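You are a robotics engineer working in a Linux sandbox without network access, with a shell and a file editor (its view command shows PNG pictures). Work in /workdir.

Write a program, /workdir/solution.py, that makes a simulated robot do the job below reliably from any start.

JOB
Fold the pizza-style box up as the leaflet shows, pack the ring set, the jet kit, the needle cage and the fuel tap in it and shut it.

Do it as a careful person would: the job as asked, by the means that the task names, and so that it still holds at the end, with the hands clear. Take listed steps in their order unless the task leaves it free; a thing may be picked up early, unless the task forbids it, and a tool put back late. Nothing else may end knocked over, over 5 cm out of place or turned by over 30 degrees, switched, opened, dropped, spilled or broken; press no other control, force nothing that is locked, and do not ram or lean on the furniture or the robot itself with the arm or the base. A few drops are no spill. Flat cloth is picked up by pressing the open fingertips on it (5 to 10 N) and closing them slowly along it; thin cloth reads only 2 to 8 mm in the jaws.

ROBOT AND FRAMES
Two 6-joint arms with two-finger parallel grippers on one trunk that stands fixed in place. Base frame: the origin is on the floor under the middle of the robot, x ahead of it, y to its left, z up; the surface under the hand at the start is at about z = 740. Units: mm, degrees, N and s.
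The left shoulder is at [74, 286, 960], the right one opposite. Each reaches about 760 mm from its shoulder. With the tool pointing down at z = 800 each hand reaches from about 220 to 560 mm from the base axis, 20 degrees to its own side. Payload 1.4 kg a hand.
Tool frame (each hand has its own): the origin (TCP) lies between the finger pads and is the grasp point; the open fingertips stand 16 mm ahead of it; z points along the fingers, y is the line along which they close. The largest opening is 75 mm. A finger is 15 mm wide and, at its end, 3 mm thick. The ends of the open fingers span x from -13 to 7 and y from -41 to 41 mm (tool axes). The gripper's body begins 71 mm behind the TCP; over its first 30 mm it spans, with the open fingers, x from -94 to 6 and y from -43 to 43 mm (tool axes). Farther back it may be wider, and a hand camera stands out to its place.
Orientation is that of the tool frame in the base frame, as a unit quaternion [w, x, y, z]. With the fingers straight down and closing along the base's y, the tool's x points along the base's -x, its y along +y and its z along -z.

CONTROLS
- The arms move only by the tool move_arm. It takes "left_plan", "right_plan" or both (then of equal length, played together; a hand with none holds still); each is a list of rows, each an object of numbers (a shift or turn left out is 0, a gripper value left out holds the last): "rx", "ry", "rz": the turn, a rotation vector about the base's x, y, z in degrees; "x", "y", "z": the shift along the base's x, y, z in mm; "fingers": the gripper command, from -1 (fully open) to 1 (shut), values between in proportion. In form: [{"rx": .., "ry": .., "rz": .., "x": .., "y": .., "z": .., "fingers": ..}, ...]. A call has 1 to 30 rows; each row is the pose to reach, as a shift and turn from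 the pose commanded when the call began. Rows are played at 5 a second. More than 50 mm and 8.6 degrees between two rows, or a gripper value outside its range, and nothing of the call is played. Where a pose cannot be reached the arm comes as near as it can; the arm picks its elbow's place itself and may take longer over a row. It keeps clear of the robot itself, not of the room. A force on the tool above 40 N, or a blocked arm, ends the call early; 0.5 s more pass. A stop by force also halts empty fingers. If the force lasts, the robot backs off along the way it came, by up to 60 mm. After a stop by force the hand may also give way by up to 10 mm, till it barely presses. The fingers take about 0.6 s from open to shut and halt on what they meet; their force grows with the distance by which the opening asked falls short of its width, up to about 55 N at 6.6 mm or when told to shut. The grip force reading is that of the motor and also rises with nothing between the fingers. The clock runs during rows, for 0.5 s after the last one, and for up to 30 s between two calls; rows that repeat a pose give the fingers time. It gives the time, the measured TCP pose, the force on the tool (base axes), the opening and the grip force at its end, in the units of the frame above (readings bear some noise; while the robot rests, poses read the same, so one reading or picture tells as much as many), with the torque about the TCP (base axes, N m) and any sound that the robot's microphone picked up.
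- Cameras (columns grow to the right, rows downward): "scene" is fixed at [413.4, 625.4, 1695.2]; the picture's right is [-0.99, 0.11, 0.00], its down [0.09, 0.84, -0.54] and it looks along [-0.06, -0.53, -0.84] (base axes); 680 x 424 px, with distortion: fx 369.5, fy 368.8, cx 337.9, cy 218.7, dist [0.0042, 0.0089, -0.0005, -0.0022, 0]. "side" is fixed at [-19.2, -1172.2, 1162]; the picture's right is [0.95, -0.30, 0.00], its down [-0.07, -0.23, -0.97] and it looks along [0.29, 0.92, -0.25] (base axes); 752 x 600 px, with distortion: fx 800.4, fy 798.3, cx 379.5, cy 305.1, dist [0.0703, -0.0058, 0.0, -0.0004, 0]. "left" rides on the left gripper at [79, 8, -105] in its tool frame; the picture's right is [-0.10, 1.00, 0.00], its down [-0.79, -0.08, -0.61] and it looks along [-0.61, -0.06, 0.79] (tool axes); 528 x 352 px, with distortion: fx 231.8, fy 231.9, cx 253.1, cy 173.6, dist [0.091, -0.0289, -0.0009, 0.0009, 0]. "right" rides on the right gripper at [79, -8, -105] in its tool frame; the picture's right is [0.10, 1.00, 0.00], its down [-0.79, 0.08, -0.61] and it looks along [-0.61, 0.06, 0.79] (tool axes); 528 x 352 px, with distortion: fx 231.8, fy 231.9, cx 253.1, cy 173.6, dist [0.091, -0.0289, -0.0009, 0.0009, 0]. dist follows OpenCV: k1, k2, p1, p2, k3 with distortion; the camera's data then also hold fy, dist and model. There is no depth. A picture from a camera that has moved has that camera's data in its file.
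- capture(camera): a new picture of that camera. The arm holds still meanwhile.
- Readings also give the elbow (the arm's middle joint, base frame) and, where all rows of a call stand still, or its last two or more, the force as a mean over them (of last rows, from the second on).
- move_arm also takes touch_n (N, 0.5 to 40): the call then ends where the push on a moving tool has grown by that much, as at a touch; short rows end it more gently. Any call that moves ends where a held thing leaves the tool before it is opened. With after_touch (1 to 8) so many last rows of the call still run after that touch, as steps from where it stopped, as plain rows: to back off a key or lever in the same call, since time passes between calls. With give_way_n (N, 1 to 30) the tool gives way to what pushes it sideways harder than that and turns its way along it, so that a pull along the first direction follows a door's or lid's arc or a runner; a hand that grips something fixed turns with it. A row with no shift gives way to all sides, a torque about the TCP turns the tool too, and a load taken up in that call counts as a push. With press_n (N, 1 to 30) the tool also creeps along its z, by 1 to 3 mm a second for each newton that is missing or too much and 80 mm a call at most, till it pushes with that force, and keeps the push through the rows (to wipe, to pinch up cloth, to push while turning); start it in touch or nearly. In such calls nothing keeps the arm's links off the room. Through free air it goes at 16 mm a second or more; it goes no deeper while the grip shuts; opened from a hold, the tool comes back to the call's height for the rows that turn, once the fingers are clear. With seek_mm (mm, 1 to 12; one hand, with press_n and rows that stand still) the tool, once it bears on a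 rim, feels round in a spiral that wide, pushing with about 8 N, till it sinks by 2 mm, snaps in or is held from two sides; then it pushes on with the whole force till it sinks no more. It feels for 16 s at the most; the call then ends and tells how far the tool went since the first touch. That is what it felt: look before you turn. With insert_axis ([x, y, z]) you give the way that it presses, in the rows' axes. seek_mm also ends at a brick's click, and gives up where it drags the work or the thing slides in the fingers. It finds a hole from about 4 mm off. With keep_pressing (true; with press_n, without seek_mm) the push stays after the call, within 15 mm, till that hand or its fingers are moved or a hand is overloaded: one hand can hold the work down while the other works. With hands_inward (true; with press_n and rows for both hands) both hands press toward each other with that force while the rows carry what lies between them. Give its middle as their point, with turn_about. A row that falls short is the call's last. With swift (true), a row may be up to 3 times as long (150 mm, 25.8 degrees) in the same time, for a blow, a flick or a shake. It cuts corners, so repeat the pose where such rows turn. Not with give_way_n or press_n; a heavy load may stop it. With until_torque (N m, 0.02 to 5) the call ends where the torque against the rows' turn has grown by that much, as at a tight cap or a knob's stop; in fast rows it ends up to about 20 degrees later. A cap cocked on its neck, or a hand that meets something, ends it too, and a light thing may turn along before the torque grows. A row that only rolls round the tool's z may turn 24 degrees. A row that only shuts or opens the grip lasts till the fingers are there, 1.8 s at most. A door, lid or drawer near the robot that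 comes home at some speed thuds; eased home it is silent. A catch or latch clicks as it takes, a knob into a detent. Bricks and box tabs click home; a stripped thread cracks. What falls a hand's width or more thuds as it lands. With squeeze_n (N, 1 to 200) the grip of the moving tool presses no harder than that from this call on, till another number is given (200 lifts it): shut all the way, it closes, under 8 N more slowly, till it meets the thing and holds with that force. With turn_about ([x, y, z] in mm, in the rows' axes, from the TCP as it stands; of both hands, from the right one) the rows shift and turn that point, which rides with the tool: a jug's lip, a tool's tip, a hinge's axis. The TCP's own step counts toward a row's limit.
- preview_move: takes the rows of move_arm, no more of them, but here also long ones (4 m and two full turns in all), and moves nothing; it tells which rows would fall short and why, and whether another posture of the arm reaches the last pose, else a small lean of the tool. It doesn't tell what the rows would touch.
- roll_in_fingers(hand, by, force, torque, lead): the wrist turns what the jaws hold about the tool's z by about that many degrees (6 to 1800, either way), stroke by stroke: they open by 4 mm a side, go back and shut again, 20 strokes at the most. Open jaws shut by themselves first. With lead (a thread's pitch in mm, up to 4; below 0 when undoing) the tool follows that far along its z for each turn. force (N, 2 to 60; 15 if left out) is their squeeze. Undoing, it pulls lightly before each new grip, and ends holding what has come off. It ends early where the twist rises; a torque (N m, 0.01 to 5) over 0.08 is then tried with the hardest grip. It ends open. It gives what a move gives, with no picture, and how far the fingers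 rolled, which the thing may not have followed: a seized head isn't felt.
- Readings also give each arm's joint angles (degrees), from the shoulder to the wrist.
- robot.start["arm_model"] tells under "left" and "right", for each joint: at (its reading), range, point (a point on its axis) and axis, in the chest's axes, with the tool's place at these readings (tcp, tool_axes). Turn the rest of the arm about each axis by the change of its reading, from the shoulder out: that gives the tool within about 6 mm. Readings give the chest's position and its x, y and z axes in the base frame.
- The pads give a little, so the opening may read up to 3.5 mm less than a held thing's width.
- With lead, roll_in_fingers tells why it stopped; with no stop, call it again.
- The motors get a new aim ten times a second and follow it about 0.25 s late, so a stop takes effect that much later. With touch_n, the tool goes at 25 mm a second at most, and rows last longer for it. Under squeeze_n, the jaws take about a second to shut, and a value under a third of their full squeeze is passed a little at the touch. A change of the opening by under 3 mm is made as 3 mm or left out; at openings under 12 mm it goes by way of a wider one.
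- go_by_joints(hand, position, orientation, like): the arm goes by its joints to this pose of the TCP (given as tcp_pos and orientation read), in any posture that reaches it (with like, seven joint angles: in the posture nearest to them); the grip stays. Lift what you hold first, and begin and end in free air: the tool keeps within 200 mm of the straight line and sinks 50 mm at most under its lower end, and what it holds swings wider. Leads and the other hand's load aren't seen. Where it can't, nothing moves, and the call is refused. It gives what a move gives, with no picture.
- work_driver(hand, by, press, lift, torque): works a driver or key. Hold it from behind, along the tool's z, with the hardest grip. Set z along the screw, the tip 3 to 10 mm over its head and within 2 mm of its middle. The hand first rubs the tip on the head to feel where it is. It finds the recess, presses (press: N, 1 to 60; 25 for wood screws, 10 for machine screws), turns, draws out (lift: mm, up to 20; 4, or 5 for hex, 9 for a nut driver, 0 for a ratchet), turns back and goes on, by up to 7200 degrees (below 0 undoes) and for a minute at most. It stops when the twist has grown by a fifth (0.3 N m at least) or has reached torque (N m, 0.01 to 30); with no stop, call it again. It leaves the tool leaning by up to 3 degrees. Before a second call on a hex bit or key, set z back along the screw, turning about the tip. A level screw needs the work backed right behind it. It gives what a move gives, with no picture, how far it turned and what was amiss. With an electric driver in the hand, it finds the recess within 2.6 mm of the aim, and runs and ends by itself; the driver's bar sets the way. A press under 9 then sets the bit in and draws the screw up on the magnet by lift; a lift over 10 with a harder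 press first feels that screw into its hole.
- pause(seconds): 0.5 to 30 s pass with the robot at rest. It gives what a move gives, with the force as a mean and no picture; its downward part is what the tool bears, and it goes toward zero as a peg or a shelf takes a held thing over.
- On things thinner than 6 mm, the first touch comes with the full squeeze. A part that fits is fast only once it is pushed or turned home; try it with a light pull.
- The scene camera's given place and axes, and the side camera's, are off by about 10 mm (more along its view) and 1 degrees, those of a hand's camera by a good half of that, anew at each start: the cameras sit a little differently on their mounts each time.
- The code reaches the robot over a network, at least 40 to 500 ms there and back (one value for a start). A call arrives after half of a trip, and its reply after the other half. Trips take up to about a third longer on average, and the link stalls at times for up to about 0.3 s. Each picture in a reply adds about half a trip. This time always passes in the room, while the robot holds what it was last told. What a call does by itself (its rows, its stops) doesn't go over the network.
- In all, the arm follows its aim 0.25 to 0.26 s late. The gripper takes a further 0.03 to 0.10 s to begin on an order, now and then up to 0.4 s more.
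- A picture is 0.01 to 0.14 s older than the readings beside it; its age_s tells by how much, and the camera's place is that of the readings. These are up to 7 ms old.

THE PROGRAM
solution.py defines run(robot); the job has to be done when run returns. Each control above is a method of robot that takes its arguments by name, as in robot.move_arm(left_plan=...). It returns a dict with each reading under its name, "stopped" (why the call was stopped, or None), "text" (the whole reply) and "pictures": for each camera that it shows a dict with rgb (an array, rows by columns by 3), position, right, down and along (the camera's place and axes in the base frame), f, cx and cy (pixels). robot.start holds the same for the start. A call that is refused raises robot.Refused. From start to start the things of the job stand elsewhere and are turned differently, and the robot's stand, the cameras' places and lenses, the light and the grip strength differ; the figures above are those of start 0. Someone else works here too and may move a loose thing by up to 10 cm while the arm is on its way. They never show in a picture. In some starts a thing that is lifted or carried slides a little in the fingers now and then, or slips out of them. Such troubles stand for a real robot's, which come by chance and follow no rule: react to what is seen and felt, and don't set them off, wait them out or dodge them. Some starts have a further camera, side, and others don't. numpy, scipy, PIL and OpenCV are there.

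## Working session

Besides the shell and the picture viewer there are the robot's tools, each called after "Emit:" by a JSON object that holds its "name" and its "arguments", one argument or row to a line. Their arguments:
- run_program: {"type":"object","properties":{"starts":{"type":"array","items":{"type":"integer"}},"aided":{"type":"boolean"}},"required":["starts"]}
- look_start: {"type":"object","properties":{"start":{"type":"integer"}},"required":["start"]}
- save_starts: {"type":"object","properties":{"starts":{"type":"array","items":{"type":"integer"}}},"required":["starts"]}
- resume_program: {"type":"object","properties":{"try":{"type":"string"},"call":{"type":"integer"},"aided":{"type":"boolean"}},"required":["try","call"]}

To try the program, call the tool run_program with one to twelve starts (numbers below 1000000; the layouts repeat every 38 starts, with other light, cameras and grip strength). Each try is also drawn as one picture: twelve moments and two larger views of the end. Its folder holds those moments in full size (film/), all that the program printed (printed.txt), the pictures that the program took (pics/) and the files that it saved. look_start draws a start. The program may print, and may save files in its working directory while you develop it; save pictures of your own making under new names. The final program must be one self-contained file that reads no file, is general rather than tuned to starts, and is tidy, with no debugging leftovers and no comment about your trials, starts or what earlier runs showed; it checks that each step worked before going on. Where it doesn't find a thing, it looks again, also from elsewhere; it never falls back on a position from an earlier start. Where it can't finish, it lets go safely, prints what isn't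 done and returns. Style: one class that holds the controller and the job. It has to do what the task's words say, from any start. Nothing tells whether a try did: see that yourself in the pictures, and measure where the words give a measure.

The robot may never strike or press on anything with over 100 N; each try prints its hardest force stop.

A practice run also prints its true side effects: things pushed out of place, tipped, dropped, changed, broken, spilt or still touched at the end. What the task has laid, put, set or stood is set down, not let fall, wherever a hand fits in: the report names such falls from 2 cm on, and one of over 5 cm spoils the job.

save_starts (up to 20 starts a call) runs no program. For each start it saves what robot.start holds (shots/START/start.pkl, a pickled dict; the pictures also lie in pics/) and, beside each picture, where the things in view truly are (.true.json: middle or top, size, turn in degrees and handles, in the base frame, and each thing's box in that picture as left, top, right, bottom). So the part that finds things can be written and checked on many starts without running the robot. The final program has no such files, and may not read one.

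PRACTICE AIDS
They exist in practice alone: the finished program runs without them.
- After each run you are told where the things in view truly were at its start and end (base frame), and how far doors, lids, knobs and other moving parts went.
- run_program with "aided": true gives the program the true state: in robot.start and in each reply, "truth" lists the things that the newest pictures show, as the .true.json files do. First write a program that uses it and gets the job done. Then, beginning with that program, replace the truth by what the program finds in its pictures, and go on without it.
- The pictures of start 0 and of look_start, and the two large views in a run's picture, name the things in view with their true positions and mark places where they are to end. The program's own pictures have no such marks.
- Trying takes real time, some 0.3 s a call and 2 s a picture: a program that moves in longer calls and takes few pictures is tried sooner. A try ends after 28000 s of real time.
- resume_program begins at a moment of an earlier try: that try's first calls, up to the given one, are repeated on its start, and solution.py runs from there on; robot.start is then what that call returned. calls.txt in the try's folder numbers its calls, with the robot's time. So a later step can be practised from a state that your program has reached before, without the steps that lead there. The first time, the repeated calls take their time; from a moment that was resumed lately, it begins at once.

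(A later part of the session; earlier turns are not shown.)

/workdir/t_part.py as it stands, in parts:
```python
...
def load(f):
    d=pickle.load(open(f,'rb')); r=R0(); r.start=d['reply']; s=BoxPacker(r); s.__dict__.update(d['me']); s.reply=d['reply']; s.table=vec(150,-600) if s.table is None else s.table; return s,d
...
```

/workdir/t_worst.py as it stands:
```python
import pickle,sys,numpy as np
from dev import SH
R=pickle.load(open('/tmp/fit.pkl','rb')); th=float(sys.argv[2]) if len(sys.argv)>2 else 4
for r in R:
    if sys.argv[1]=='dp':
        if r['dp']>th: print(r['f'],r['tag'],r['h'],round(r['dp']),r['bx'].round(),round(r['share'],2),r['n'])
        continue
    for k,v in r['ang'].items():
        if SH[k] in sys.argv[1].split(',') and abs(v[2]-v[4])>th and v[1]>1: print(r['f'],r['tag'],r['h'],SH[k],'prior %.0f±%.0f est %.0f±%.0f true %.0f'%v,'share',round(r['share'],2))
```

```bash
cd /workdir && cat src/e_fold.py src/g_front.py
```

```text
    # ------------------------------------------------------------ folding

    def choose(self, options, what):
        """The best of (score, option) pairs."""
        if not options:
            raise Unfinished(what)
        return max(options, key=lambda pair: pair[0])[1]

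    def leanings(self, hand, p, leans=(0, 15, 30), rolls=range(-105, 106, 30), swings=(0,)):
        """Tool axes for a hand at p: leaning out along the arm, swung across it and rolled, each with a small cost."""
        origin, axes = self.box()
        arm = origin + axes @ p - vec(60, 300 * SIDE[hand], 0)
        for lean, swing, roll in product(leans, swings, rolls):
            yield (axes.T @ rz(atan(arm[1], arm[0])) @ ry(-lean) @ rx(swing) @ rz(roll) @ DOWN,
                   (abs(lean) + abs(swing)) / 30 + abs(roll) / 100)

    def holds(self, hand, obstacles, walls):
        """The ways in which a hand can hold the box still, by one of these walls or else by pressing on it.

        Each is a score, the balls where the hand is and where it is sent, and what to do."""
        found = []

        def add(score, q, load, action):
            if score > 0:
                found.append((score, *(np.concatenate(part) for part in zip(balls(hand, q), balls(hand, q + self.give(hand, q, load)))), action))

        for wall in walls:
            near = [self.obstacles({}, [n for n in NAMES if wall in lineage(n) or n in FRONT])]
            for grip in product((-1, 1), (-30, -15, 0, 15, 30), (-55, -25, 0, 25, 55)):
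                score, path = self.rate(hand, [self.edge_grip(wall, *grip, 92, 6 * (not self.locked))], 30, near + obstacles, 8)
                add(score / 2 - abs(grip[1]) / 15, path[0], vec(0, 0, -8, 0, 0, 0), partial(self.hold_wall, hand, wall, grip))
        for spot in () if walls else product((-45, 0, 45), (-55, -20, 20, 55, 115, 170), [CARD]):
            for R, cost in self.leanings(hand, spot, swings=(-15, 0, 15)):
                tip = fingertip(R, -UP)
                score, path = self.rate(hand, [(spot - R @ tip, R)], 0, obstacles, HOLD)
                add(score / 2 - cost - abs(spot[1]) / 40, path[0], np.r_[-UP * HOLD, tip], partial(self.hold_down, hand, vec(*spot), R))
        if self.holder == hand and bool(walls) == (self.width(hand) > 1.2):
            if walls or self.rate(hand, [self.pose(hand, self.aim[hand])], 0, obstacles)[0] > 2:
                add(7 - abs(self.pose(hand)[0][1]) / 40 * (not walls), self.aim[hand], self.load[hand], lambda: True)
        return found

    def team(self, hand, strokes, obstacles, what, walls=()):
        """Picks a hand's stroke from (score, joint path, plan) and sets the other hand to hold the box for it."""
        holds, pairs = self.holds(OTHER[hand], obstacles, walls), []
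        for score, path, plan in strokes if holds else ():
            scores, centres, radii = (np.array(part) for part in list(zip(*holds))[:3])
            own, size = (np.concatenate(part) for part in zip(*(balls(hand, q) for q in path)))
            gap = (cdist(centres.reshape(-1, 3), own) - size - radii.reshape(-1, 1)).reshape(len(holds), -1).min(1)
            total = score + scores + np.minimum(gap, 45) / 3 - 100 * (gap < 25)
            if total.max() > -50:
                pairs.append((total.max(), (holds[total.argmax()][3], plan, gap[total.argmax()])))
        hold, plan, _ = self.choose(pairs, what)
        return plan if hold() else None

    def hold_down(self, hand, spot, R):
        """Presses the card on the table with shut fingers."""
        self.let_go()
        tip = fingertip(R, -UP)
        self.travel(hand, self.nearest(hand, spot - R @ tip + UP * 16, R), 0, rest=0)
        poses, loads = self.landing((spot - R @ tip, R), tip, HOLD, 16)
        self.follow(hand, poses, load=loads, rest=0)
        self.holder = hand
        return True

    def hold_wall(self, hand, name, grip):
        """Grips a wall, stands it upright and presses it on the table."""
        self.let_go()
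        held = self.take_wall(hand, name, grip)
        self.holder = hand
        if not held:
            self.let_go()
            return False
        pose = self.pose(hand) if self.locked else self.edge_grip(name, *grip, 93, 8)
        self.follow(hand, [pose] * 3, load=[vec(0, 0, -f, 0, 0, 10) for f in (0, 4, 8)])
        if not self.locked:
            self.expect(name, 90, 2)
        self.doubt(PLACE, (3, 3, 1))
        return True

    def landing(self, pose, at, force, height):
        """Poses and loads that set the tool down gently from a height and then press with a force."""
        heights, forces = np.arange(height - 6, 0, -5), [*np.arange(0, min(force, 4), 1.3), *np.arange(4, force, 4), force]
        return ([(pose[0] + UP * z, pose[1]) for z in heights] + [pose] * len(forces),
                [np.r_[-UP * f, at] for f in [0] * len(heights) + forces])

    def let_go(self):
        """Lifts the hand that holds the box still."""
        if self.holder:
            hand, self.holder = self.holder, None
            p, R = self.pose(hand, self.aim[hand])
            if 1.2 < self.width(hand) < 20:
                self.follow(hand, [(p, R)], load=np.zeros(6), rest=0)
                self.grip(hand, 32)
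                for name in () if self.locked else SIDES:
                    self.doubt(ANGLE[name], 10)
            self.follow(hand, [(p + UP * z, R) for z in (0, 25, 40)], load=np.zeros(6), rest=0)

    def edge_grip(self, name, flip, lean, along, a, tilt, depth=12, angles={}):
        """The pose that holds a wall standing at this angle by its faces, with the tool tilted inward over its crease."""
        middle, axis, out, up = crease(name, angles)
        pointing = out * sin(tilt) - up * cos(tilt)
        closing = flip * np.cross(axis, pointing)
        R = np.c_[np.cross(closing, pointing), closing, pointing] @ ry(lean)
        tip = fingertip(R, pointing) * (1, 0, 1)
        return middle + axis * along + (out * cos(a) + up * sin(a)) * (STRADDLE.get(name, (0, 49))[1] - depth) - R @ tip, R

    def ear_grip(self, name, flip, wall, a, lean=0):
        """The pose that holds an ear by its faces, for this angle of its wall and of the ear."""
        middle, axis, out, up = crease(name, {PANELS[name][0]: wall})
        closing = flip * unit((up * cos(a) - out * sin(a)) * (1, 1, 0))
        return (middle + (out * cos(a) + up * sin(a)) * 38 + axis * np.sign(axis[2]) * 24,
                np.c_[np.cross(UP, closing), closing, -UP] @ ry(lean))

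    def turn_ear(self, name, low, high, goes=5):
        """Grips an ear and turns it in well past its place, till it stays between two angles."""
        hand, wall, full = "right" if "front" in name else "left", PANELS[name][0], np.interp(low, (70, 86), (141, 176))
        for go in range(goes + 1):
            slope, start, options = self.angles()[wall], self.angles()[name], []
            if low <= start <= high:
                return
            if go == goes:
                raise Unfinished(f"turn in the {name}")
            full += 6 * (low - 15 < start < low)
            for end in (full, 130) if start < 55 else (full,) if start < low else (low - 22,):
                picks = np.linspace(start, min(end, 168), 7)
                obstacles = [self.obstacles({name: a, wall: 88}, [name, wall]) for a in picks]
                for flip, lean in product((-1, 1), (-24, -12, 0, 12, 24)):
                    score, path = self.rate(hand, [self.ear_grip(name, flip, slope if a == start else 87, a, lean) for a in picks], 3, obstacles)
                    if score > 0 and abs(np.diff(path, axis=0)).max() < 60:
                        cost = min(abs(path[0] - self.aim[hand]).max(), 60) / 20 + abs(lean) / 6 + (full - end) / 6
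                        options.append((score - cost, path, (flip, lean, end, path)))
            plan = self.team(hand, options, obstacles[-1:], f"reach the {name}", SIDES * self.locked)
            if plan is None:
                continue
            flip, lean, end, path = plan
            p, R = self.ear_grip(name, flip, slope, start, lean)
            if not self.approach(hand, p + UP * 34, R, 34, path):
                continue
            slope, start = self.angles()[wall], self.angles()[name]
            p, R = self.ear_grip(name, flip, slope, start, lean)
            self.follow(hand, [(p + UP * z, R) for z in (26, 16, 7, 0)], free=True)
            self.grip(hand, 0, 30)
            angles = [*np.linspace(start, end, 2 + int(abs(end - start) / 8))[1:], end]
            self.follow(hand, [self.ear_grip(name, flip, 88, a, lean) for a in angles])
            rest = 0.55 * end if end > start else low + 6
            self.follow(hand, [self.ear_grip(name, flip, 89, a, lean) for a in np.linspace(end, rest, 2 + int(abs(end - rest) / 8))[1:]])
            p, R = self.pose(hand)
            self.follow(hand, [(p + UP * z, R) for z in (0, 0, 0, 15, 35, 55)], [0, 26], np.zeros(6), free=True, squeeze_n=200)
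            self.doubt(PLACE, (3, 3, 1))
            self.expect(name, rest - 4, 10)
            self.expect(wall, max(slope, 80), 6)
            self.look(hand)

    def take_wall(self, hand, name, grip, tilt=0):
        """Comes down over a raised wall's edge and grips it."""
        def pose():
            a = self.angles()[name]
            return self.edge_grip(name, *grip, a + tilt / 3, np.clip(a - 90, -10, 0) + tilt)

        if not self.approach(hand, pose()[0] + UP * 35, pose()[1], 34):
            return False
        p, R = pose()
        self.follow(hand, [(p - R[:, 2] * z, R) for z in (26, 16, 7, 0)], free=True)
        return self.grip(hand, 0, 30) > 1.2

    def slide(self, station, slack=1, goes=5):
        """Slides and turns the box to a station by one of its raised sides."""
        goal = self.station(station)

        def carried(pose, share):
            miss = (goal - self.state[PLACE]) * share
            return rz(miss[2]) @ pose[0] + self.box()[1].T @ vec(*miss[:2], 0), rz(miss[2]) @ pose[1]

        for _ in range(goes):
            if np.linalg.norm((goal - self.state[PLACE]) / (12, 18, 5)) < slack:
                return
            options = []
            for name in (n for n in SIDES if self.angles()[n] > 55):
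                a = self.angles()[name]
                obstacles = [self.obstacles({}, [n for n in NAMES if name in lineage(n)]), self.obstacles(dict.fromkeys(CREASES, 0))]
                for hand, tilt, *grip in product(HANDS, (0, 22), (-1, 1), (-30, -15, 0, 15, 30), (-50, -25, 0, 25, 50)):
                    pose = self.edge_grip(name, *grip, a + tilt / 3, np.clip(a - 90, -10, 0) + tilt)
                    for share in (1, 0.6, 0.3):
                        score, path = self.rate(hand, [pose, carried(pose, share)], 30, obstacles)
                        if score > 2 and abs(path[1] - path[0]).max() < 120:
                            cost = abs(grip[1]) / 8 + abs(grip[2] - 25) / 30 + abs(path[0] - self.aim[hand]).max() / 30 + tilt
                            options.append((score + 30 * share - cost, (hand, name, grip, tilt, share, path)))
                        if score > 2 or len(path) < 2:
                            break
            hand, name, grip, tilt, share, path = self.choose(options, "move the box")
            self.let_go()
            self.make_room(hand, path)
            if self.take_wall(hand, name, grip, tilt):
                p, R = self.pose(hand)
                end = carried((p + UP * 3, R), share)
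                self.follow(hand, [(p + UP * 3, R)] + self.line((p + UP * 3, R), end, 20) + [(end[0] - UP * 3, end[1])], free=True)
                (p1, R1), (origin, axes) = self.pose(hand), self.box()
                swing = turn_of(R1 @ R.T)[2]
                self.state[PLACE] += (*(axes @ (p1 - rz(swing) @ p))[:2], swing)
            p, R = self.pose(hand)
            self.grip(hand, 30)
            self.follow(hand, [(p + UP * z, R) for z in (15, 35, 55)], free=True)
            self.doubt(PLACE, (6, 6, 3))
            self.doubt(ANGLE[name], 6)
            self.look(hand)
        raise Unfinished("move the box to where it can be folded")

    def straddle(self, name, flip, lean, along, start, end, tilt, style):
        """The poses, openings and angles by which one finger folds a panel while the other stands on the card inside its crease."""
        middle, axis, out, up = crease(name, self.angles())
        strip, length, _ = STRADDLE[name]

        def edge(a, reach=length):
            b = 0.2 * a
            return vec(strip * cos(b) + reach * cos(a) + 1.5 * sin(a), strip * sin(b) + reach * sin(a) - 1.5 * cos(a) - 1.5)

        inner, first = (style[0], style[1]) if edge(start)[1] < 8 else (52, 0)
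        inner = min(inner, OPEN - 5.5 - edge(start)[0])
        steps, inner = [(first, min(OPEN, inner + edge(start)[0] + (5.5 if first else OPEN)), inner, start)], inner - 3
        overlap, reach = min(22, (edge(start) + (inner, 0)) @ (-sin(first), cos(first))), None
        for a in np.linspace(start, end, 2 + int((end - start) / (6 if first else 8))):
            at = edge(a, reach or length) + (inner, 0)
            phi = atan(at[1], at[0])
            if a > tilt + 92 and start < 50:
                break
            if reach is None:
                phi = min(phi - np.degrees(np.arcsin(min(1, overlap / np.linalg.norm(at)))), first + a - start) if a < 90 else tilt
                if phi > tilt + 2 and start < 32:
                    break
                phi = min(phi, tilt, first + a - start)
                if a > phi + 90:
                    reach = length - at @ (-sin(phi), cos(phi)) / sin(a - phi)
                    at = edge(a, reach) + (inner, 0)
            steps.append((phi, at @ (cos(phi), sin(phi)), inner, a))
        poses = []
        for phi, width, inner, _ in steps:
            closing, pointing = -flip * (out * cos(phi) + up * sin(phi)), out * sin(phi) - up * cos(phi)
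            R = np.c_[np.cross(closing, pointing), closing, pointing] @ ry(lean)
            tip = fingertip(R, -up, width, flip) * (1, 0, 1) + (0, flip * width / 2, 0)
            poses.append((middle + axis * along - out * inner + up * (CARD / 2 + 3 * max(0, sin(phi))) - R @ tip, R))
        return poses, [step[1] for step in steps], [step[-1] for step in steps]

    def fold_flat(self, name, goal, station, goes=12):
        """Folds a panel that hangs on a flat one, in as many goes as it takes till it stays at the goal angle."""
        shares = {name: 0.2, "inner wall": 0.8} if name == "wall top" else {name: 1}
        end, moved = (goal + 9 * len(shares)) / 0.6, [n for n in NAMES if name in lineage(n)]
        for go in range(goes + 1):
            start, style = sum(self.angles()[n] for n in shares), STYLES[go % len(STYLES)]
            if start > goal - 4:
                return
            if go == goes:
                raise Unfinished(f"fold the {name}")
            if max(self.angles()[side] for side in SIDES) > 55 and (start < 55 or name not in SIDES or self.state[0] < 335):
                self.slide(station, 2.5)
            options, obstacles = [], {}
            for hand, flip, lean, along in product(HANDS, (-1, 1), (-20, -10, 0, 10, 20, 35), STRADDLE[name][2]):
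                for tilt in (40, 33, 26):
                    poses, widths, angles = self.straddle(name, flip, lean, along, start, end, tilt, style)
                    picks = 0, len(poses) // 2, -1
                    for a in (angles[i] for i in picks if angles[i] not in obstacles):
                        obstacles[a] = self.obstacles({n: a * share for n, share in shares.items()}, moved)
                    score, path = self.rate(hand, [poses[i] for i in picks], [widths[i] for i in picks], [obstacles[angles[i]] for i in picks], PRESS)
                    if score > 0:
                        away = abs(path[0] - self.aim[hand]).max()
                        options.append((min(score, 8) + tilt / 3 - abs(lean) / 6 - abs(along) / 100 - min(away, 40) / 10, (hand, flip, lean, along, tilt)))
                        break
            hand, flip, lean, along, tilt = self.choose(options, f"reach the {name}")
            self.let_go()
            poses, widths, _ = self.straddle(name, flip, lean, along, start, end, tilt, style)
            p, R = poses[0]
            if np.linalg.norm(self.pose(hand)[0] - p - UP * 20) > 55 or start < 12 or np.linalg.norm(turn_of(self.pose(hand)[1] @ R.T)) > 8:
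                if not self.approach(hand, p + UP * 16, R, widths[0], [self.solve(hand, *poses[-1])[0]]):
                    continue
            start = sum(self.angles()[n] for n in shares)
            poses, widths, angles = self.straddle(name, flip, lean, along, start, end, tilt, style)
            tip, flat = fingertip(R, -UP) * (1, 0, 1), start < 12
            down, loads = self.lead_in(hand, *self.landing(poses[0], tip + (0, flip * (widths[0] / 7 if flat else 30), 0), 16, 16))
            press = [np.r_[-UP * PRESS, tip + (0, flip * w / 2, 0)] for w in widths[1:]]
            if start < 50:
                inward = np.r_[-crease(name, {})[2] * style[2] * flat, 0, 0, 0]
                self.follow(hand, down + [poses[1]] * 2, [widths[0]] * len(down) + [widths[1] - 2], loads + [loads[-1] + inward], rest=0)
                first = [np.r_[-UP * PRESS, tip + (0, flip * widths[1] * y, 0)] + inward for y in (style[3] if flat else (0.45, 0.45))]
                self.follow(hand, [poses[1]] * len(first) + poses[2:], 0, first + [load + inward for load in press[1:]], rest=0, squeeze_n=16)
            else:
                self.follow(hand, down + poses[1:2] + poses[1:], [OPEN] * len(down) + [w - 2 for w in widths[1:2] * 2 + widths[1:]],
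                            loads + press[:1] + press, rest=2)
            rest = max(start, 0.6 * angles[-1] - 9 * len(shares))
            p, R = self.straddle(name, flip, lean, along, rest, max(end, rest + 10), tilt, style)[0][0]
            self.ease_off(hand, flip, tip, (p + UP * (16 + 40 * sin(rest)), R))
            self.doubt(PLACE, (5, 5, 1.5))
            for n, share in shares.items():
                self.expect(n, rest * share, 12)
            self.look(hand)
            self.note("GO", name, "style", style, "lean", lean, "from", round(start), "to", round(sum(self.angles()[n] for n in shares)))

    def ease_off(self, hand, flip, tip, goal):
        """Lets a folded panel spring back while one finger still holds the card down, and then lifts the hand."""
        for _ in range(4):
            (p, R), width = self.pose(hand), self.width(hand)
            opening = np.linspace(width, OPEN, 2 + int(max(0, OPEN - width) / 11))
            back = [(p + R @ (0, flip * (width - w) / 2, 0), R) for w in (*opening, OPEN)]
            press = [np.r_[-UP * 8, tip + (0, flip * w / 2, 0)] for w in (*opening, OPEN)]
            lifted = back[-1][0] + UP * 20, back[-1][1]
            if self.follow(hand, back + [lifted] + self.line(lifted, goal, 40), [width + 1, width + 4, *opening[1:] + 3],
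                           press + [np.zeros(6)], free=True, squeeze_n=200):
                return
        raise Unfinished("take the hand off the box")

    def lead_in(self, hand, poses, loads):
        """Puts the way from where the hand is before these poses and loads."""
        here, (p, R) = self.pose(hand, self.aim[hand]), poses[0]
        if here[0][2] - p[2] < 12:
            return poses, loads
        lead = [(vec(*p[:2], here[0][2] - 5), R)]
        lead += self.line(lead[0], (p + UP * 6, R), 16)
        return lead + poses, [np.zeros(6)] * len(lead) + loads

    def fork(self, flip, lean, along, s, z, tilt, width):
        """The pose whose leading fingertip stands s before the front wall's crease and z over it, with the other finger behind it."""
        middle, axis, out, up = crease("front wall", {})
        closing, pointing = flip * (up * sin(tilt) - out * cos(tilt)), -out * sin(tilt) - up * cos(tilt)
        R = np.c_[np.cross(closing, pointing), closing, pointing] @ ry(lean)
        tip = fingertip(R, pointing) * (1, 0, 1) + (0, flip * width / 2, 0)
        return (middle + axis * along + out * s + up * z - R @ tip, R), tip

    def lip(self, reach):
        """How far before the front wall's crease and how high a place on the inner wall lies."""
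        wall, top, inner = np.cumsum([self.angles()[name] for name in FRONT[:3]])
        return sum(length * vec(cos(a), sin(a)) for length, a in ((49, wall), (6.8, top), (reach, inner)))

    def fork_stroke(self, steps, picks, alongs, walls=()):
        """Chooses how the right hand takes a stroke's steps and has the left hold the box; gives the grip, poses, openings and loads."""
        def pose(grip, steeper, s, z, tilt, width, *_):
            return self.fork(*grip, s, z, min(tilt, 52 - steeper), width)

        obstacles, options = [self.obstacles({"front wall": wall, "inner wall": inner}, FRONT) for _, wall, inner in picks], []
        for flip, lean, along, steeper in product((-1, 1), (-15, 0, 15), alongs, (0, 8)):
            grip = flip, lean, flip * along
            score, path = self.rate("right", [pose(grip, steeper, *steps[i])[0] for i, *_ in picks], [steps[i][3] for i, *_ in picks], obstacles)
            heel, room = self.solve("right", *self.fork(flip, HEEL_LEAN, flip * along, -9, 16, 0, 10)[0]) if walls else (path[0], 10)
            if min(score, room) > 0:
                cost = abs(lean) / 5 + abs(along - alongs[0]) / 10 + steeper
                options.append((min(score, 8) + min(room, 10) - cost, path + [heel], (grip, steeper)))
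        plan = self.team("right", options, obstacles[-1:], "reach the front wall with both hands", walls)
        if plan:
            poses, tips = zip(*(pose(*plan, *step) for step in steps))
            if self.approach("right", poses[0][0] - poses[0][1][:, 2] * 25, poses[0][1], steps[0][3]):
                return plan[0], poses, [step[3] for step in steps], [np.r_[0, step[4:], tip] for step, tip in zip(steps, tips)]

    def fold_front(self, goes=8):
        """Raises the front wall, lays its flaps over the ears and presses them down till their tabs click."""
        for _ in range(goes):
            if self.angles()["front wall"] < 38:
                for ear in ("right front ear", "left front ear"):
                    self.turn_ear(ear, 68, 104)
                if self.lip(45)[1] < 16:
                    self.fold_flat("wall top", 28, "front")
                self.slide("front", 1.5)
                self.raise_front()
            elif self.roll_over():
                return
        raise Unfinished("lock the front wall")

    def raise_front(self):
        """Wedges the shut fingers under the front wall's flaps and on under the wall, and pushes it upright."""
        edge = max(self.lip(48)[0], 62)
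        steps = [(s, 5.5, 52, 0, 0, 0) for s in (edge + 14, edge + 3, (edge + 56) / 2)] + [(58, 7, 52, 0, 1.5, 0.5)]
        steps += [(r * cos(a) + 2 * sin(a), r * sin(a), 52, 0, f * sin(a + 25), f * cos(a + 25)) for r, a, f in (
            (52, 15, 2), (47, 28, 2.5), (44, 42, 3), (42, 56, 3), (41, 69, 3.5), (40, 81, 4), (40, 91, 4.5))]
        stroke = self.fork_stroke(steps, ((0, 0, 25), (5, 35, 30), (-1, 90, 30)), (0, 25, -25, 50, -50))
        if stroke:
            grip, poses, widths, loads = stroke
            self.steer("right", poses, widths, loads, (1, 4, 7, 9))
            back = [self.fork(*grip, s, z, 48, 0)[0] for s, z in ((16, 37), (30, 30), (48, 26), (75, 36), (95, 60), (90, 90))]
            self.follow("right", back, load=np.zeros(6), free=True)
            self.doubt(PLACE, (4, 4, 1.5))
            for name, angle, spread in (("front wall", 48, 10), ("wall top", 4, 6), ("inner wall", max(25, self.angles()["inner wall"]), 12)):
                self.expect(name, angle, spread)
            self.look("right")

    def roll_over(self):
        """Rolls the flaps over the ears with one finger while the other holds the front wall against the upright side."""
        s, z = self.lip(32)
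        steps = [(max(s, 25) + 22, z, 52, 44, 0, 0), (max(s, 15), z, 52, 44, 1, 0), (max(s, 15) / 2 - 3, (z + 74) / 2, 52, 44, 2, 0),
                 (-10, 75, 52, 44, 3, -1), (-25, 74, 52, 44, 4, -2), (-29, 62, 40, 40, 2, -4), (-29, 48, 25, 34, 0.5, -5),
                 (-26, 34, 10, 29, -0.5, -6), (-22, 20, 0, 25, 0, -6)]
        stroke = self.fork_stroke(steps, ((0, 50, 30), (4, 90, 60), (-1, 90, 150)), (56, 48, 62), SIDES[:1])
        if not stroke:
            return False
        hand, (grip, poses, widths, loads) = "right", stroke
        self.steer(hand, poses[:6], widths[:6], loads[:6], (2, 4, 5))
        for push in (0, 3, 6, 6):
            self.follow(hand, poses[6:7] + poses[6:], widths[6:7] + widths[6:], [load - (0, 0, push, 0, 0, 0) for load in loads[6:7] + loads[6:]], rest=2)
            if self.pose(hand)[0][2] < 50:
                self.locked = self.seat_front(hand, grip, poses[-1])
                break
            self.go(hand, *poses[5], widths[5], np.zeros(6), rest=2)
        p, R = self.fork(*grip, -10, 22, 0, 30)[0]
        self.follow(hand, self.line(self.pose(hand), (p + UP * 70, R)), 34, np.zeros(6), free=True)
        self.doubt(PLACE, (4, 4, 1.5))
        for name, angles in (("front wall", (53, 90)), ("wall top", (15, 88)), ("inner wall", (70, 91)), ("left front ear", (80, 90)),
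                             ("right front ear", (80, 90)), ("left side", (90, 89)), ("right side", (79, 89))):
            self.expect(name, angles[self.locked], 1.5 if self.locked else 12)
        self.look(hand)
        return self.locked

    def seat_front(self, hand, grip, start):
        """Presses the doubled wall down with the gripper's body while the fingers squeeze it; True if its tabs click."""
        end = self.fork(grip[0], HEEL_LEAN, grip[2], -9, 16, -2, 10)[0]
        self.follow(hand, self.line(start, (end[0] + UP * 10, end[1]), 30), [24, 21, 18, 16], np.zeros(6), free=True)
        self.follow(hand, [end] * 3, 16, np.zeros(6))
        clicks = 0
        for force in (24, 27, 28, 28):
            self.follow(hand, [end] * 9, [15, 15, 15, 15, 8, 4, 4, 4, 11], [np.r_[-UP * min(f, force), HEEL] for f in (6, 12, 18, 24, 28)], rest=2)
            clicks += self.reply["text"].count("click")
            if clicks:
                break
        self.follow(hand, [end] * 4, 30, [np.r_[-UP * f, HEEL] for f in (20, 15, 7, 0)])
        return clicks > 0
```

```bash
cd /workdir && cat src/h_lid.py src/i_parts.py src/j_job.py; cat t_part.py | head -12; cat build.sh
```

```text
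    def raise_lid(self):
        """Takes the lid by its flap and stands it up with the back wall."""
        flap = self.angles()["lid flap"]
        steps = [(a, 8 * min(1, a / 40), max(flap - 20, flap - a)) for a in np.linspace(0, 64, 13)]

        def poses(grip):
            return [self.edge_grip("lid flap", *grip, f, f - 90, 16, {"back wall": wall, "lid": lid}) for wall, lid, f in steps]

        picks = 0, 6, 12
        obstacles = [self.obstacles(dict(zip(("back wall", "lid", "lid flap"), steps[i])), ["lid flap", "lid"]) for i in picks]
        options = []
        for hand, *grip in product(["left"], (-1, 1), (-30, -15, 0, 15, 30), (0,)):
            score, path = self.rate(hand, [poses(grip)[i] for i in picks], 20, obstacles)
            if score > 0:
                options.append((score - abs(grip[1]) / 10, (hand, tuple(grip))))
        hand, grip = self.choose(options, "reach the lid's flap")
        self.hold_down("right", vec(0, -45, CARD), rx(20) @ DOWN)
        self.take_wall(hand, "lid flap", grip)
        self.follow(hand, poses(grip)[1:], rest=2)
        self.follow(hand, poses(grip)[-2:4:-1])
        p, R = self.pose(hand)
        self.follow(hand, [(p - R[:, 2] * z, R) for z in (0, 0, 15, 35, 55)], 30, free=True, squeeze_n=200)
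        self.expect("back wall", 25, 12)
        self.expect("lid", 3, 8)
        self.look(hand)

    def pointer(self, tip, tilt, roll):
        """The pose whose fingertips lie at a place, pointing down and by the tilt toward the lid's crease."""
        R = rx(tilt) @ rz(roll) @ DOWN
        return tip - R @ (0, 0, TIP), R

    def on_lid(self, wall, lid, reach, off):
        """The place so far along the lid from its crease and so far off its outer face."""
        middle, _, out, up = crease("lid", {"back wall": wall})
        return middle + (out * cos(lid) + up * sin(lid)) * reach + (out * sin(lid) - up * cos(lid)) * (off + CARD / 2)

    def pusher(self, total, off=0):
        wall = np.interp(total, (0, 40, 115), (0, 40, 90))
        reach = np.interp(total, (20, 45, 75, 130, 160), (148, 120, 65, 65, 115))
        tip = self.on_lid(wall, total - wall, reach, off + np.interp(total, (20, 50), (12, 3)))
        return self.pointer(tip, -np.interp(total, (25, 45, 80, 130), (58, 65, 65, 30)), 0)

    def get_behind(self):
        total = self.angles()["back wall"] + self.angles()["lid"]
        p, R = self.pusher(total, 9)
        self.travel("left", self.nearest("left", p + (0, 45, 5), R), 0)
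        self.go("left", p, R, free=True)
        return total

    def stand_lid(self):
        total = self.get_behind()
        self.follow("left", [self.pusher(a) for a in np.linspace(total, 116, 14)])
        self.follow("left", [self.pusher(a) for a in np.linspace(110, 45, 9)] + [self.pusher(40, 15)], free=True)
        self.expect("back wall", 38, 8)
        self.expect("lid", 3, 5)
        self.look("right")
        self.let_go()
        p, R = self.pose("right")
        self.follow("right", [(p + UP * 25, R), (p + (0, -10, 50), R)], rest=0)

    def clamp(self, lid, width=OPEN):
        """The pose with one fingertip on the lid and, when wide open, the other behind the back wall."""
        front = self.on_lid(90, lid, 65, 2)
        R = rx(-np.degrees(np.arccos((96 - front[1]) / OPEN)) if width == OPEN else -38) @ DOWN
        return front - R @ (0, -width / 2, TIP), R

    def shut(self):
        """Pushes the lid over while the other hand holds the box and then steers the flap in."""
        self.holder = None
        self.get_behind()
        self.holder = "left"
        self.approach("right", *self.pointer(vec(0, -115, 45), 50, 0), 0)
        self.go("right", *self.pointer(vec(0, -97, 36), 50, 0), free=True)
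        self.follow("left", [self.pusher(a) for a in np.linspace(45, 122, 11)])
        lids, widths = (38, 44, 50, 56, 62, 68, 72), (15, 30, 45, 60, OPEN, OPEN, OPEN)
        self.follow("left", [self.clamp(*step) for step in zip(lids, widths)], widths)
        self.follow("right", [self.pointer(vec(0, y, z), tilt, 0) for y, z, tilt in ((-105, 42, 45), (-115, 55, 37), (-115, 62, 30), (-110, 62, 25))], free=True)
        self.snap("right")
        self.steer("right", [self.pointer(vec(0, y, 62), 25, 0) for y in (-100, -90, -82, -76, -74)], [0] * 5,
                   [vec(0, f, 0, 0, 0, TIP) for f in (0, 1.2, 2.4, 4, 4)], (3,))
        self.follow("left", [self.clamp(a) for a in (75, 78, 81)], load=[vec(0, 0, -f, 0, -37, TIP) for f in (3, 6, 9)])
        self.go("right", *self.pointer(vec(0, -120, 85), 25, 0), load=np.zeros(6))
        self.snap("right")
        self.follow("left", [self.clamp(a) for a in (84, 87, 90)], load=vec(0, 0, -9, 0, -37, TIP))
        self.go("right", *self.pointer(vec(0, -70, 80), 20, 0))
        poses, loads = self.landing(self.pointer(vec(0, -70, 53), 20, 0), vec(0, 0, TIP), 14, 22)
        self.follow("right", poses, load=loads, rest=3)
        self.follow("right", [self.pointer(vec(0, -70 - z, 53 + z), 20, 0) for z in (0, 0, 10, 30, 60)], load=np.zeros(6))
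        p, R = self.clamp(90)
        self.follow("left", [(p + vec(0, 0.4, 1) * z, R) for z in (0, 5, 15, 30, 60, 100, 140)], load=np.zeros(6), rest=3)
        self.holder = None
        for name, angle in (("back wall", 88), ("lid", 90), ("lid flap", 88)):
            self.expect(name, angle, 5)
        self.doubt(PLACE, (5, 8, 2))
        self.look("right")

    # ------------------------------------------------------------ the parts

    def part_grip(self, place, way, lean, short, level=0):
        """The pose that holds a part whose underside lies at a place, so far short of its middle and over the table."""
        heading = rz(place[2] + way)
        R = heading @ ry(-lean) @ DOWN
        p = vec(*place[:2], 0) - R @ PAD - heading[:, 0] * short
        p[2] = TABLE + level + 2 - (R @ fingertip(R, -UP))[2]
        return self.in_box(p, R)

    def sight(self, name, highs=(0,)):
        """Seeks a part in a new picture; its size there tells by which of these heights the right hand is higher than it reads."""
        view, last, found = self.view("right", self.capture("right")), self.parts.get(name, np.zeros(3)), []
        for high in highs:
            place, score = find_part((*view[:-1], view[-1] + UP * (high + 2)), name, self.table)
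            if score > SURE:
                found.append((score - high ** 2 / 1e4 + 0.04 * (np.linalg.norm((place - last)[:2]) < 25), (place, high)))
        self.note("sight", name, found and max(found, key=lambda f: f[0]))
        if found:
            self.parts[name], high = self.choose(found, name)
            return high

    def seek(self, name):
        """Looks for a part where it was last, and then all over its half of the table."""
        places = [self.parts.pop(name)[:2] - (40, 0)] if name in self.parts else []
        for x, y in places + [(330, -300), (470, -300), (470, -120), (330, -120), (380, 30)]:
            R = rz(atan(y + 300, x - 60)) @ ry(-10) @ DOWN
            self.travel("right", self.nearest("right", *self.in_box(vec(np.clip(x, 270, 520), y, TABLE + 150), R)), OPEN)
            if self.sight(name, (-12, 0)) is not None:
                return
        raise Unfinished(f"find the {name}")

    def plan_move(self, name, targets, level):
        """How to grip a part, its width there, and the pose and the place, of these (cost, place) targets, where to set it down."""
        (length, width, _), obstacles, options = PARTS[name][0], [self.obstacles({}, [name])], []
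        for way, lean, short in product(range(0, 360, 90), (*range(-30, 41, 10), 45), (0, 13)):
            size = length if way % 180 else width
            if level and size > width + 5 or short and lean < 40:
                continue
            for skew in (0, -12, 12, -24, 24)[:1 if size > 62 else 5]:
                p, R = self.part_grip(self.parts[name], way + skew, lean, short)
                score, path = self.rate("right", [(p + UP * z, R) for z in (0, 25, 60)], OPEN, obstacles)
                if score > 0:
                    break
            for cost, place in targets if score > 0 else ():
                ends = []
                for swing in (0, 180) if level else (-way,):
                    p, R = self.part_grip(place, way + swing - (way % 180 if level else 0), lean, short, level)
                    room, end = self.rate("right", [(p, R), (p + UP * (66 if level else 30), R)], size + 10, obstacles)
                    if room > 0:
                        total = min(score, 8) + min(room, 6) - cost - abs(lean - 10) / 10 - abs(skew) / 5 - (size - width) / 3 - short / 4
                        plan = (way + skew, lean, short), size, (p, R), place + (0, 0, swing * (not level))
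                        ends.append((total - abs(end[0] - path[0]).max() / 60, plan))
                options += ends
                if ends:
                    break
        return self.choose(options, name) if options else None

    def move_part(self, name, targets, level=0, goes=6):
        """Takes a part to the first of some places that can be reached; False if none can."""
        for _ in range(goes):
            if name not in self.parts:
                self.seek(name)
            plan, before = self.plan_move(name, targets(), level), self.parts[name]
            if plan is None:
                return False
            grip, size, end, place = plan
            (p, R), hover = self.part_grip(before, *grip), 52 + max(grip[1], 0) * 0.6
            self.travel("right", self.nearest("right", p + UP * hover, R), OPEN)
            high = self.sight(name, range(-18, 7, 6))
            if high is None:
                self.seek(name)
                continue
            period = 90 if PARTS[name][0][0] == PARTS[name][0][1] else 180
            change = self.parts[name] - before
            change[2] = (change[2] + period / 2) % period - period / 2
            if np.linalg.norm(change / (25, 25, 15)) > 1:
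                continue
            p, R = self.part_grip(before + change, *grip, -0.7 * high)
            self.steer("right", [(p + UP * z, R) for z in (42, 30, 22, 15, 9, 4, 0)], [OPEN] * 7, [np.zeros(6)] * 7, (2,))
            if -6 < self.grip("right", 0, 25) - size < 6 and self.carry(end, level):
                self.set_down(end, size)
                self.parts[name] = place
                return True
            (p, R), _ = self.pose("right"), self.grip("right", OPEN)
            self.follow("right", [(p + UP * z, R) for z in (15, 35, 55)], free=True)
            self.parts[name] = vec(*self.arm("right")[0][:2], before[2])
            self.seek(name)
        raise Unfinished(f"pick up the {name}")

    def carry(self, end, level):
        """Carries what the right hand holds to over a pose, low but clear of the box's walls; False if it slips out."""
        (p, R), width, goal = self.pose("right", self.aim["right"]), self.width("right"), self.nearest("right", *end)
        n = 3 + int(max(np.linalg.norm(end[0] - p) / 30, abs(goal - self.aim["right"]).max() / 7))
        poses = [(p + UP * 15, R)]
        for at, q in zip(np.linspace(p, end[0], n), np.linspace(self.aim["right"], goal, n)):
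            high = np.interp(box_distance(at[:2], -90, 90), (60, 110), (66, 32)) if level else 32
            poses.append((at + UP * high, self.pose("right", q)[1]))
        self.make_room("right", [self.nearest("right", *pose) for pose in poses])
        if self.follow("right", poses, rest=2, free=True) and level:
            self.look("right")
        return abs(self.width("right") - width) < 5 and np.linalg.norm(self.pose("right")[0] - poses[-1][0]) < 110

    def set_down(self, end, size):
        (p, R), high = end, self.pose("right")[0][2] - end[0][2]
        heights = [high, *np.arange(high - 4, 14, -12), 11, 6, 1, -2]
        self.steer("right", [(p + UP * z, R) for z in heights], [0] * len(heights), [np.zeros(6)] * len(heights), (2,))
        self.grip("right", min(size + 10, OPEN))
        p, R = self.pose("right")
        self.follow("right", [(p + UP * z, R) for z in (8, 25, 50, 75)], free=True)

    def station(self, name):
        """The place for the box that suits a stage of the work, lies on the table and keeps clear of the leaflet."""
        near, far = np.array(STATIONS[name], float)
        axes, shifts = frames(self.angles())
        rim = np.vstack([points @ R.T + shift for points, R, shift in zip(RIMS, axes, shifts)])[::3]
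        options = []
        for x, swing in product(range(350, 451, 5), (0, -4, 4)):
            place = near + (far - near) * (x - near[0]) / (far[0] - near[0]) + (0, 0, swing)
            gap = cdist(rim @ rz(place[2]).T + (*place[:2], TABLE), self.leaflet).min(initial=99)
            options.append((min(gap, 40) / 2 - max(0, self.table[0] + 90 - x) / 3 - abs(x - near[0]) / 15 - abs(swing) / 2, place))
        return max(options, key=lambda option: option[0])[1]

    def in_way(self, places):
        """How deep places lie in the room that the blank needs on its way to its first station and there."""
        depths = []
        for x, y, swing in np.linspace(self.state[PLACE], self.station("front"), 5)[1:]:
            local = (places - (x, y)) @ rz(swing)[:2, :2]
            depths.append(np.minimum(200 - abs(local[..., 0]), local[..., 1] + np.interp(abs(local[..., 0]), (130, 200), (310, 215))))
        return np.max(depths, 0)

    def free_places(self, name, cost):
        """Places where a part can stand free on the table, the cheapest first."""
        places = grid(self.table + 42, (680, 0), 15).reshape(-1, 2)
        others = [place[:2] for other, place in self.parts.items() if other != name]
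        places = places[(cdist(places, np.reshape(others, (-1, 2))).min(1, initial=99) > 76) & (cdist(places, self.leaflet[:, :2]).min(1, initial=99) > 70)]
        costs = cost(places)
        return [(costs[i], vec(*places[i], atan(places[i, 1] + 300, places[i, 0] - 60))) for i in np.argsort(costs)[:40]]

    def clear_way(self):
        """Sets the parts that lie where the box is folded aside."""
        def cost(places):
            return np.maximum(self.in_way(places) + 10, 0) / 2 + abs(np.linalg.norm(places - (60, -300), axis=1) - 300) / 60 + places[:, 1] / 100

        for name in sorted(PARTS, key=lambda n: self.parts.get(n, (0, 0))[1]):
            if name not in self.parts or self.in_way(self.parts[name][:2]) > 0:
                self.move_part(name, lambda: self.free_places(name, cost))

    def pack(self, name):
        def slot():
            origin, axes = self.box()
            return [(0, vec(*(origin + axes @ (*PARTS[name][3], 0))[:2], self.state[5] + 90))]

        def cost(places):
            return np.linalg.norm(places - self.state[:2] - (0, -260), axis=1) / 30

        if not self.move_part(name, slot, CARD) and not (self.move_part(name, lambda: self.free_places(name, cost)) and self.move_part(name, slot, CARD)):
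            raise Unfinished(f"reach the {name}")

    # ------------------------------------------------------------ the job

    def fold_sides(self):
        sides = list(SIDES[::1 if self.state[0] > 385 else -1])
        try:
            self.fold_flat(sides[0], 76, "front")
        except Unfinished:
            sides.reverse()
            self.fold_flat(sides[0], 76, "front")
        for side in sides[::-1]:
            self.fold_flat(side, 76, "front")

    def turn_front_ears(self):
        self.slide("front")
        for ear in ("right front ear", "left front ear"):
            self.turn_ear(ear, 71, 100)

    def turn_back_ears(self):
        self.slide("back")
        for ear in ("right back ear", "left back ear"):
            self.turn_ear(ear, 86, 100)

    def fold_wings(self):
        for name, goal in (("lid flap", 80), ("left lid wing", 90), ("right lid wing", 90)):
            self.fold_flat(name, goal, "back")

    def lift_lid(self):
        self.slide("lid")
        self.raise_lid()
        self.stand_lid()

    def pack_parts(self):
        for name in PARTS:
            self.pack(name)

    def retire(self):
        self.let_go()
        for hand in HANDS:
            self.park(hand)

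    def steps(self):
        return [self.survey, self.clear_way, self.fold_sides, self.turn_front_ears, self.fold_front, self.turn_back_ears,
                self.fold_wings, self.lift_lid, self.pack_parts, self.shut, self.retire]
import sys,pickle
from dev import *
class R0:
    Refused=Exception
def load(f):
    d=pickle.load(open(f,'rb')); r=R0(); r.start=d['reply']; s=BoxPacker(r); s.__dict__.update(d['me']); s.reply=d['reply']; s.table=vec(150,-600) if s.table is None else s.table; return s,d
if __name__=='__main__':
    ims=[]
    for f in sys.argv[2:]:
        s,d=load(f); v=s.view('right',d['pic']); name=sys.argv[1]; pl,sc=find_part(v,name,s.table); t=d['known'][name]
        print(f,pl,round(sc,2),t['centre'],t['yaw'],t['size'])
        im=cv2.resize(d['pic']['rgb'],None,fx=3,fy=3,interpolation=cv2.INTER_CUBIC); foot=footprint(name,pl)
#!/bin/bash
cd /workdir/src; cat a_model.py f_consts.py b_vision.py c_control.py d_look.py e_fold.py $(ls g_*.py h_*.py i_*.py j_*.py 2>/dev/null) > ../sol.py
```

```bash
cd /workdir && python3 t_worst.py LBE,RBE,LFE,RFE 8 | head -30; python3 t_worst.py dp 12 | head -30; ls runs | tail -15
```

```text
065_start0/look199 roll_over right LFE prior 80±12 est 80±12 true 90 share 0.71
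065_start1/look123 turn_ear right LFE prior 75±10 est 2±2 true 74 share 0.68
065_start1/look187 roll_over right LFE prior 80±12 est 81±12 true 90 share 0.71
065_start1/look274 turn_ear left RBE prior 106±10 est 23±1 true 88 share 0.63
065_start2/look142 turn_ear right LFE prior 75±10 est 0±1 true 74 share 0.69
065_start2/look218 turn_ear left RBE prior 93±10 est 23±1 true 86 share 0.68
065_start4/look169 roll_over right LFE prior 80±12 est 81±3 true 90 share 0.57
065_start4/look205 roll_over right LFE prior 80±12 est 80±12 true 90 share 0.7
065_start4/look246 turn_ear left RBE prior 93±10 est 23±1 true 89 share 0.69
065_start5/look144 turn_ear right LFE prior 75±10 est 4±0 true 74 share 0.68
065_start8/look202 roll_over right LFE prior 80±12 est 74±2 true 90 share 0.64
065_start8/look240 roll_over right LFE prior 80±12 est 80±12 true 98 share 0.72
065_start0/look345 stand_lid right 13 [-15.   0.   1.] 0.43 63.4
065_start0/look411 shut right 41 [29. 29.  0.] 0.46 183.3311609792794
065_start1/look138 fork_stroke right 16 [ -8. -15.   0.] 0.42 94.95927809950544
065_start1/look434 shut right 35 [ 4. 36.  1.] 0.54 177.33512478585976
065_start2/look164 raise_front right 17 [  8. -20.  -1.] 0.48 62.50633975288163
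065_start2/look317 carry right 15 [ 8. 14. -0.] 0.58 43.5
065_start2/look384 shut right 39 [17. 32.  1.] 0.5 186.40619428731415
065_start4/look313 fold_flat left 37 [35. 15.  0.] 0.31 87.92495712158875
065_start4/look350 raise_lid left 20 [-20.  22.  -1.] 0.48 114.15549841630252
065_start4/look421 shut right 39 [28. 30. -0.] 0.53 193.5544723710288
065_start5/look070 fold_flat left 16 [16. -6.  0.] 0.68 54.4
065_start8/look370 raise_lid left 19 [-19.  22.  -0.] 0.38 123.21695747136764
065_start8/look441 shut right 74 [ 8. 73. -1.] 0.11 88.37844519023818
063_start30
063_start4
063_start5
063_start8
064_start12
065_start0
065_start1
065_start12
065_start2
065_start20
065_start3
065_start30
065_start4
065_start5
065_start8
```

```bash
cd /workdir && cat > t_raw.py <<'E'
import sys,pickle,cv2,numpy as np
ims=[cv2.resize(pickle.load(open('runs/'+f+'.pkl','rb'))['pic']['rgb'][:320,:,::-1],None,fx=1.3,fy=1.3,interpolation=cv2.INTER_CUBIC) for f in sys.argv[1:]]
while len(ims)%2: ims.append(ims[0]*0)
cv2.imwrite('v/m.png',np.vstack([np.hstack(ims[i:i+2]) for i in range(0,len(ims),2)]))
E
python3 - <<'E'
import glob,pickle
for f in sorted(glob.glob('runs/065_start1/look*.pkl')):
    d=pickle.load(open(f,'rb')); print(f[-7:-4],d['tag'][:9],d['name'][0],end=' | ')
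E
```

```text
002 survey l | 003 survey r | 005 survey l | 006 survey r | 008 sight r | 018 sight r | 028 fold_flat l | 032 fold_flat l | 036 fold_flat l | 040 fold_flat l | 044 fold_flat l | 047 fold_flat l | 050 fold_flat l | 052 take_wall l | 058 slide l | 061 fold_flat r | 065 fold_flat r | 067 fold_flat r | 071 fold_flat r | 075 fold_flat r | 078 take_wall l | 084 slide l | 087 fold_flat r | 091 fold_flat r | 094 fold_flat r | 096 take_wall r | 102 slide r | 106 turn_ear r | 112 turn_ear r | 117 turn_ear r | 123 turn_ear r | 126 fold_flat r | 130 fold_flat r | 134 fold_flat r | 138 fork_stro r | 145 raise_fro r | 148 take_wall l | 153 fork_stro r | 167 roll_over r | 169 fork_stro r | 187 roll_over r | 189 fork_stro r | 203 roll_over r | 205 fork_stro r | 216 roll_over r | 222 take_wall l | 228 slide l | 231 take_wall r | 236 turn_ear l | 242 turn_ear l | 244 turn_ear l | 250 turn_ear l | 252 turn_ear l | 258 turn_ear l | 260 turn_ear l | 266 turn_ear l | 268 turn_ear l | 274 turn_ear l | 280 take_wall r | 285 turn_ear l | 291 turn_ear l | 296 fold_flat l | 300 fold_flat l | 304 fold_flat l | 307 fold_flat l | 309 fold_flat l | 313 fold_flat l | 317 fold_flat l | 319 fold_flat l | 322 fold_flat l | 324 fold_flat l | 328 fold_flat l | 332 fold_flat l | 334 fold_flat l | 338 fold_flat l | 342 fold_flat l | 345 fold_flat l | 347 take_wall r | 353 slide r | 357 take_wall l | 363 raise_lid l | 368 stand_lid r | 372 sight r | 377 carry r | 383 sight r | 388 carry r | 394 sight r | 399 carry r | 405 sight r | 410 carry r | 418 shut r | 423 snap r | 428 snap r | 434 shut r | 
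```

```bash
cd /workdir && python3 t_raw.py 065_start1/look040 065_start1/look123 065_start1/look145 065_start1/look187 065_start1/look274 065_start1/look332
```

```text
(no output)
```

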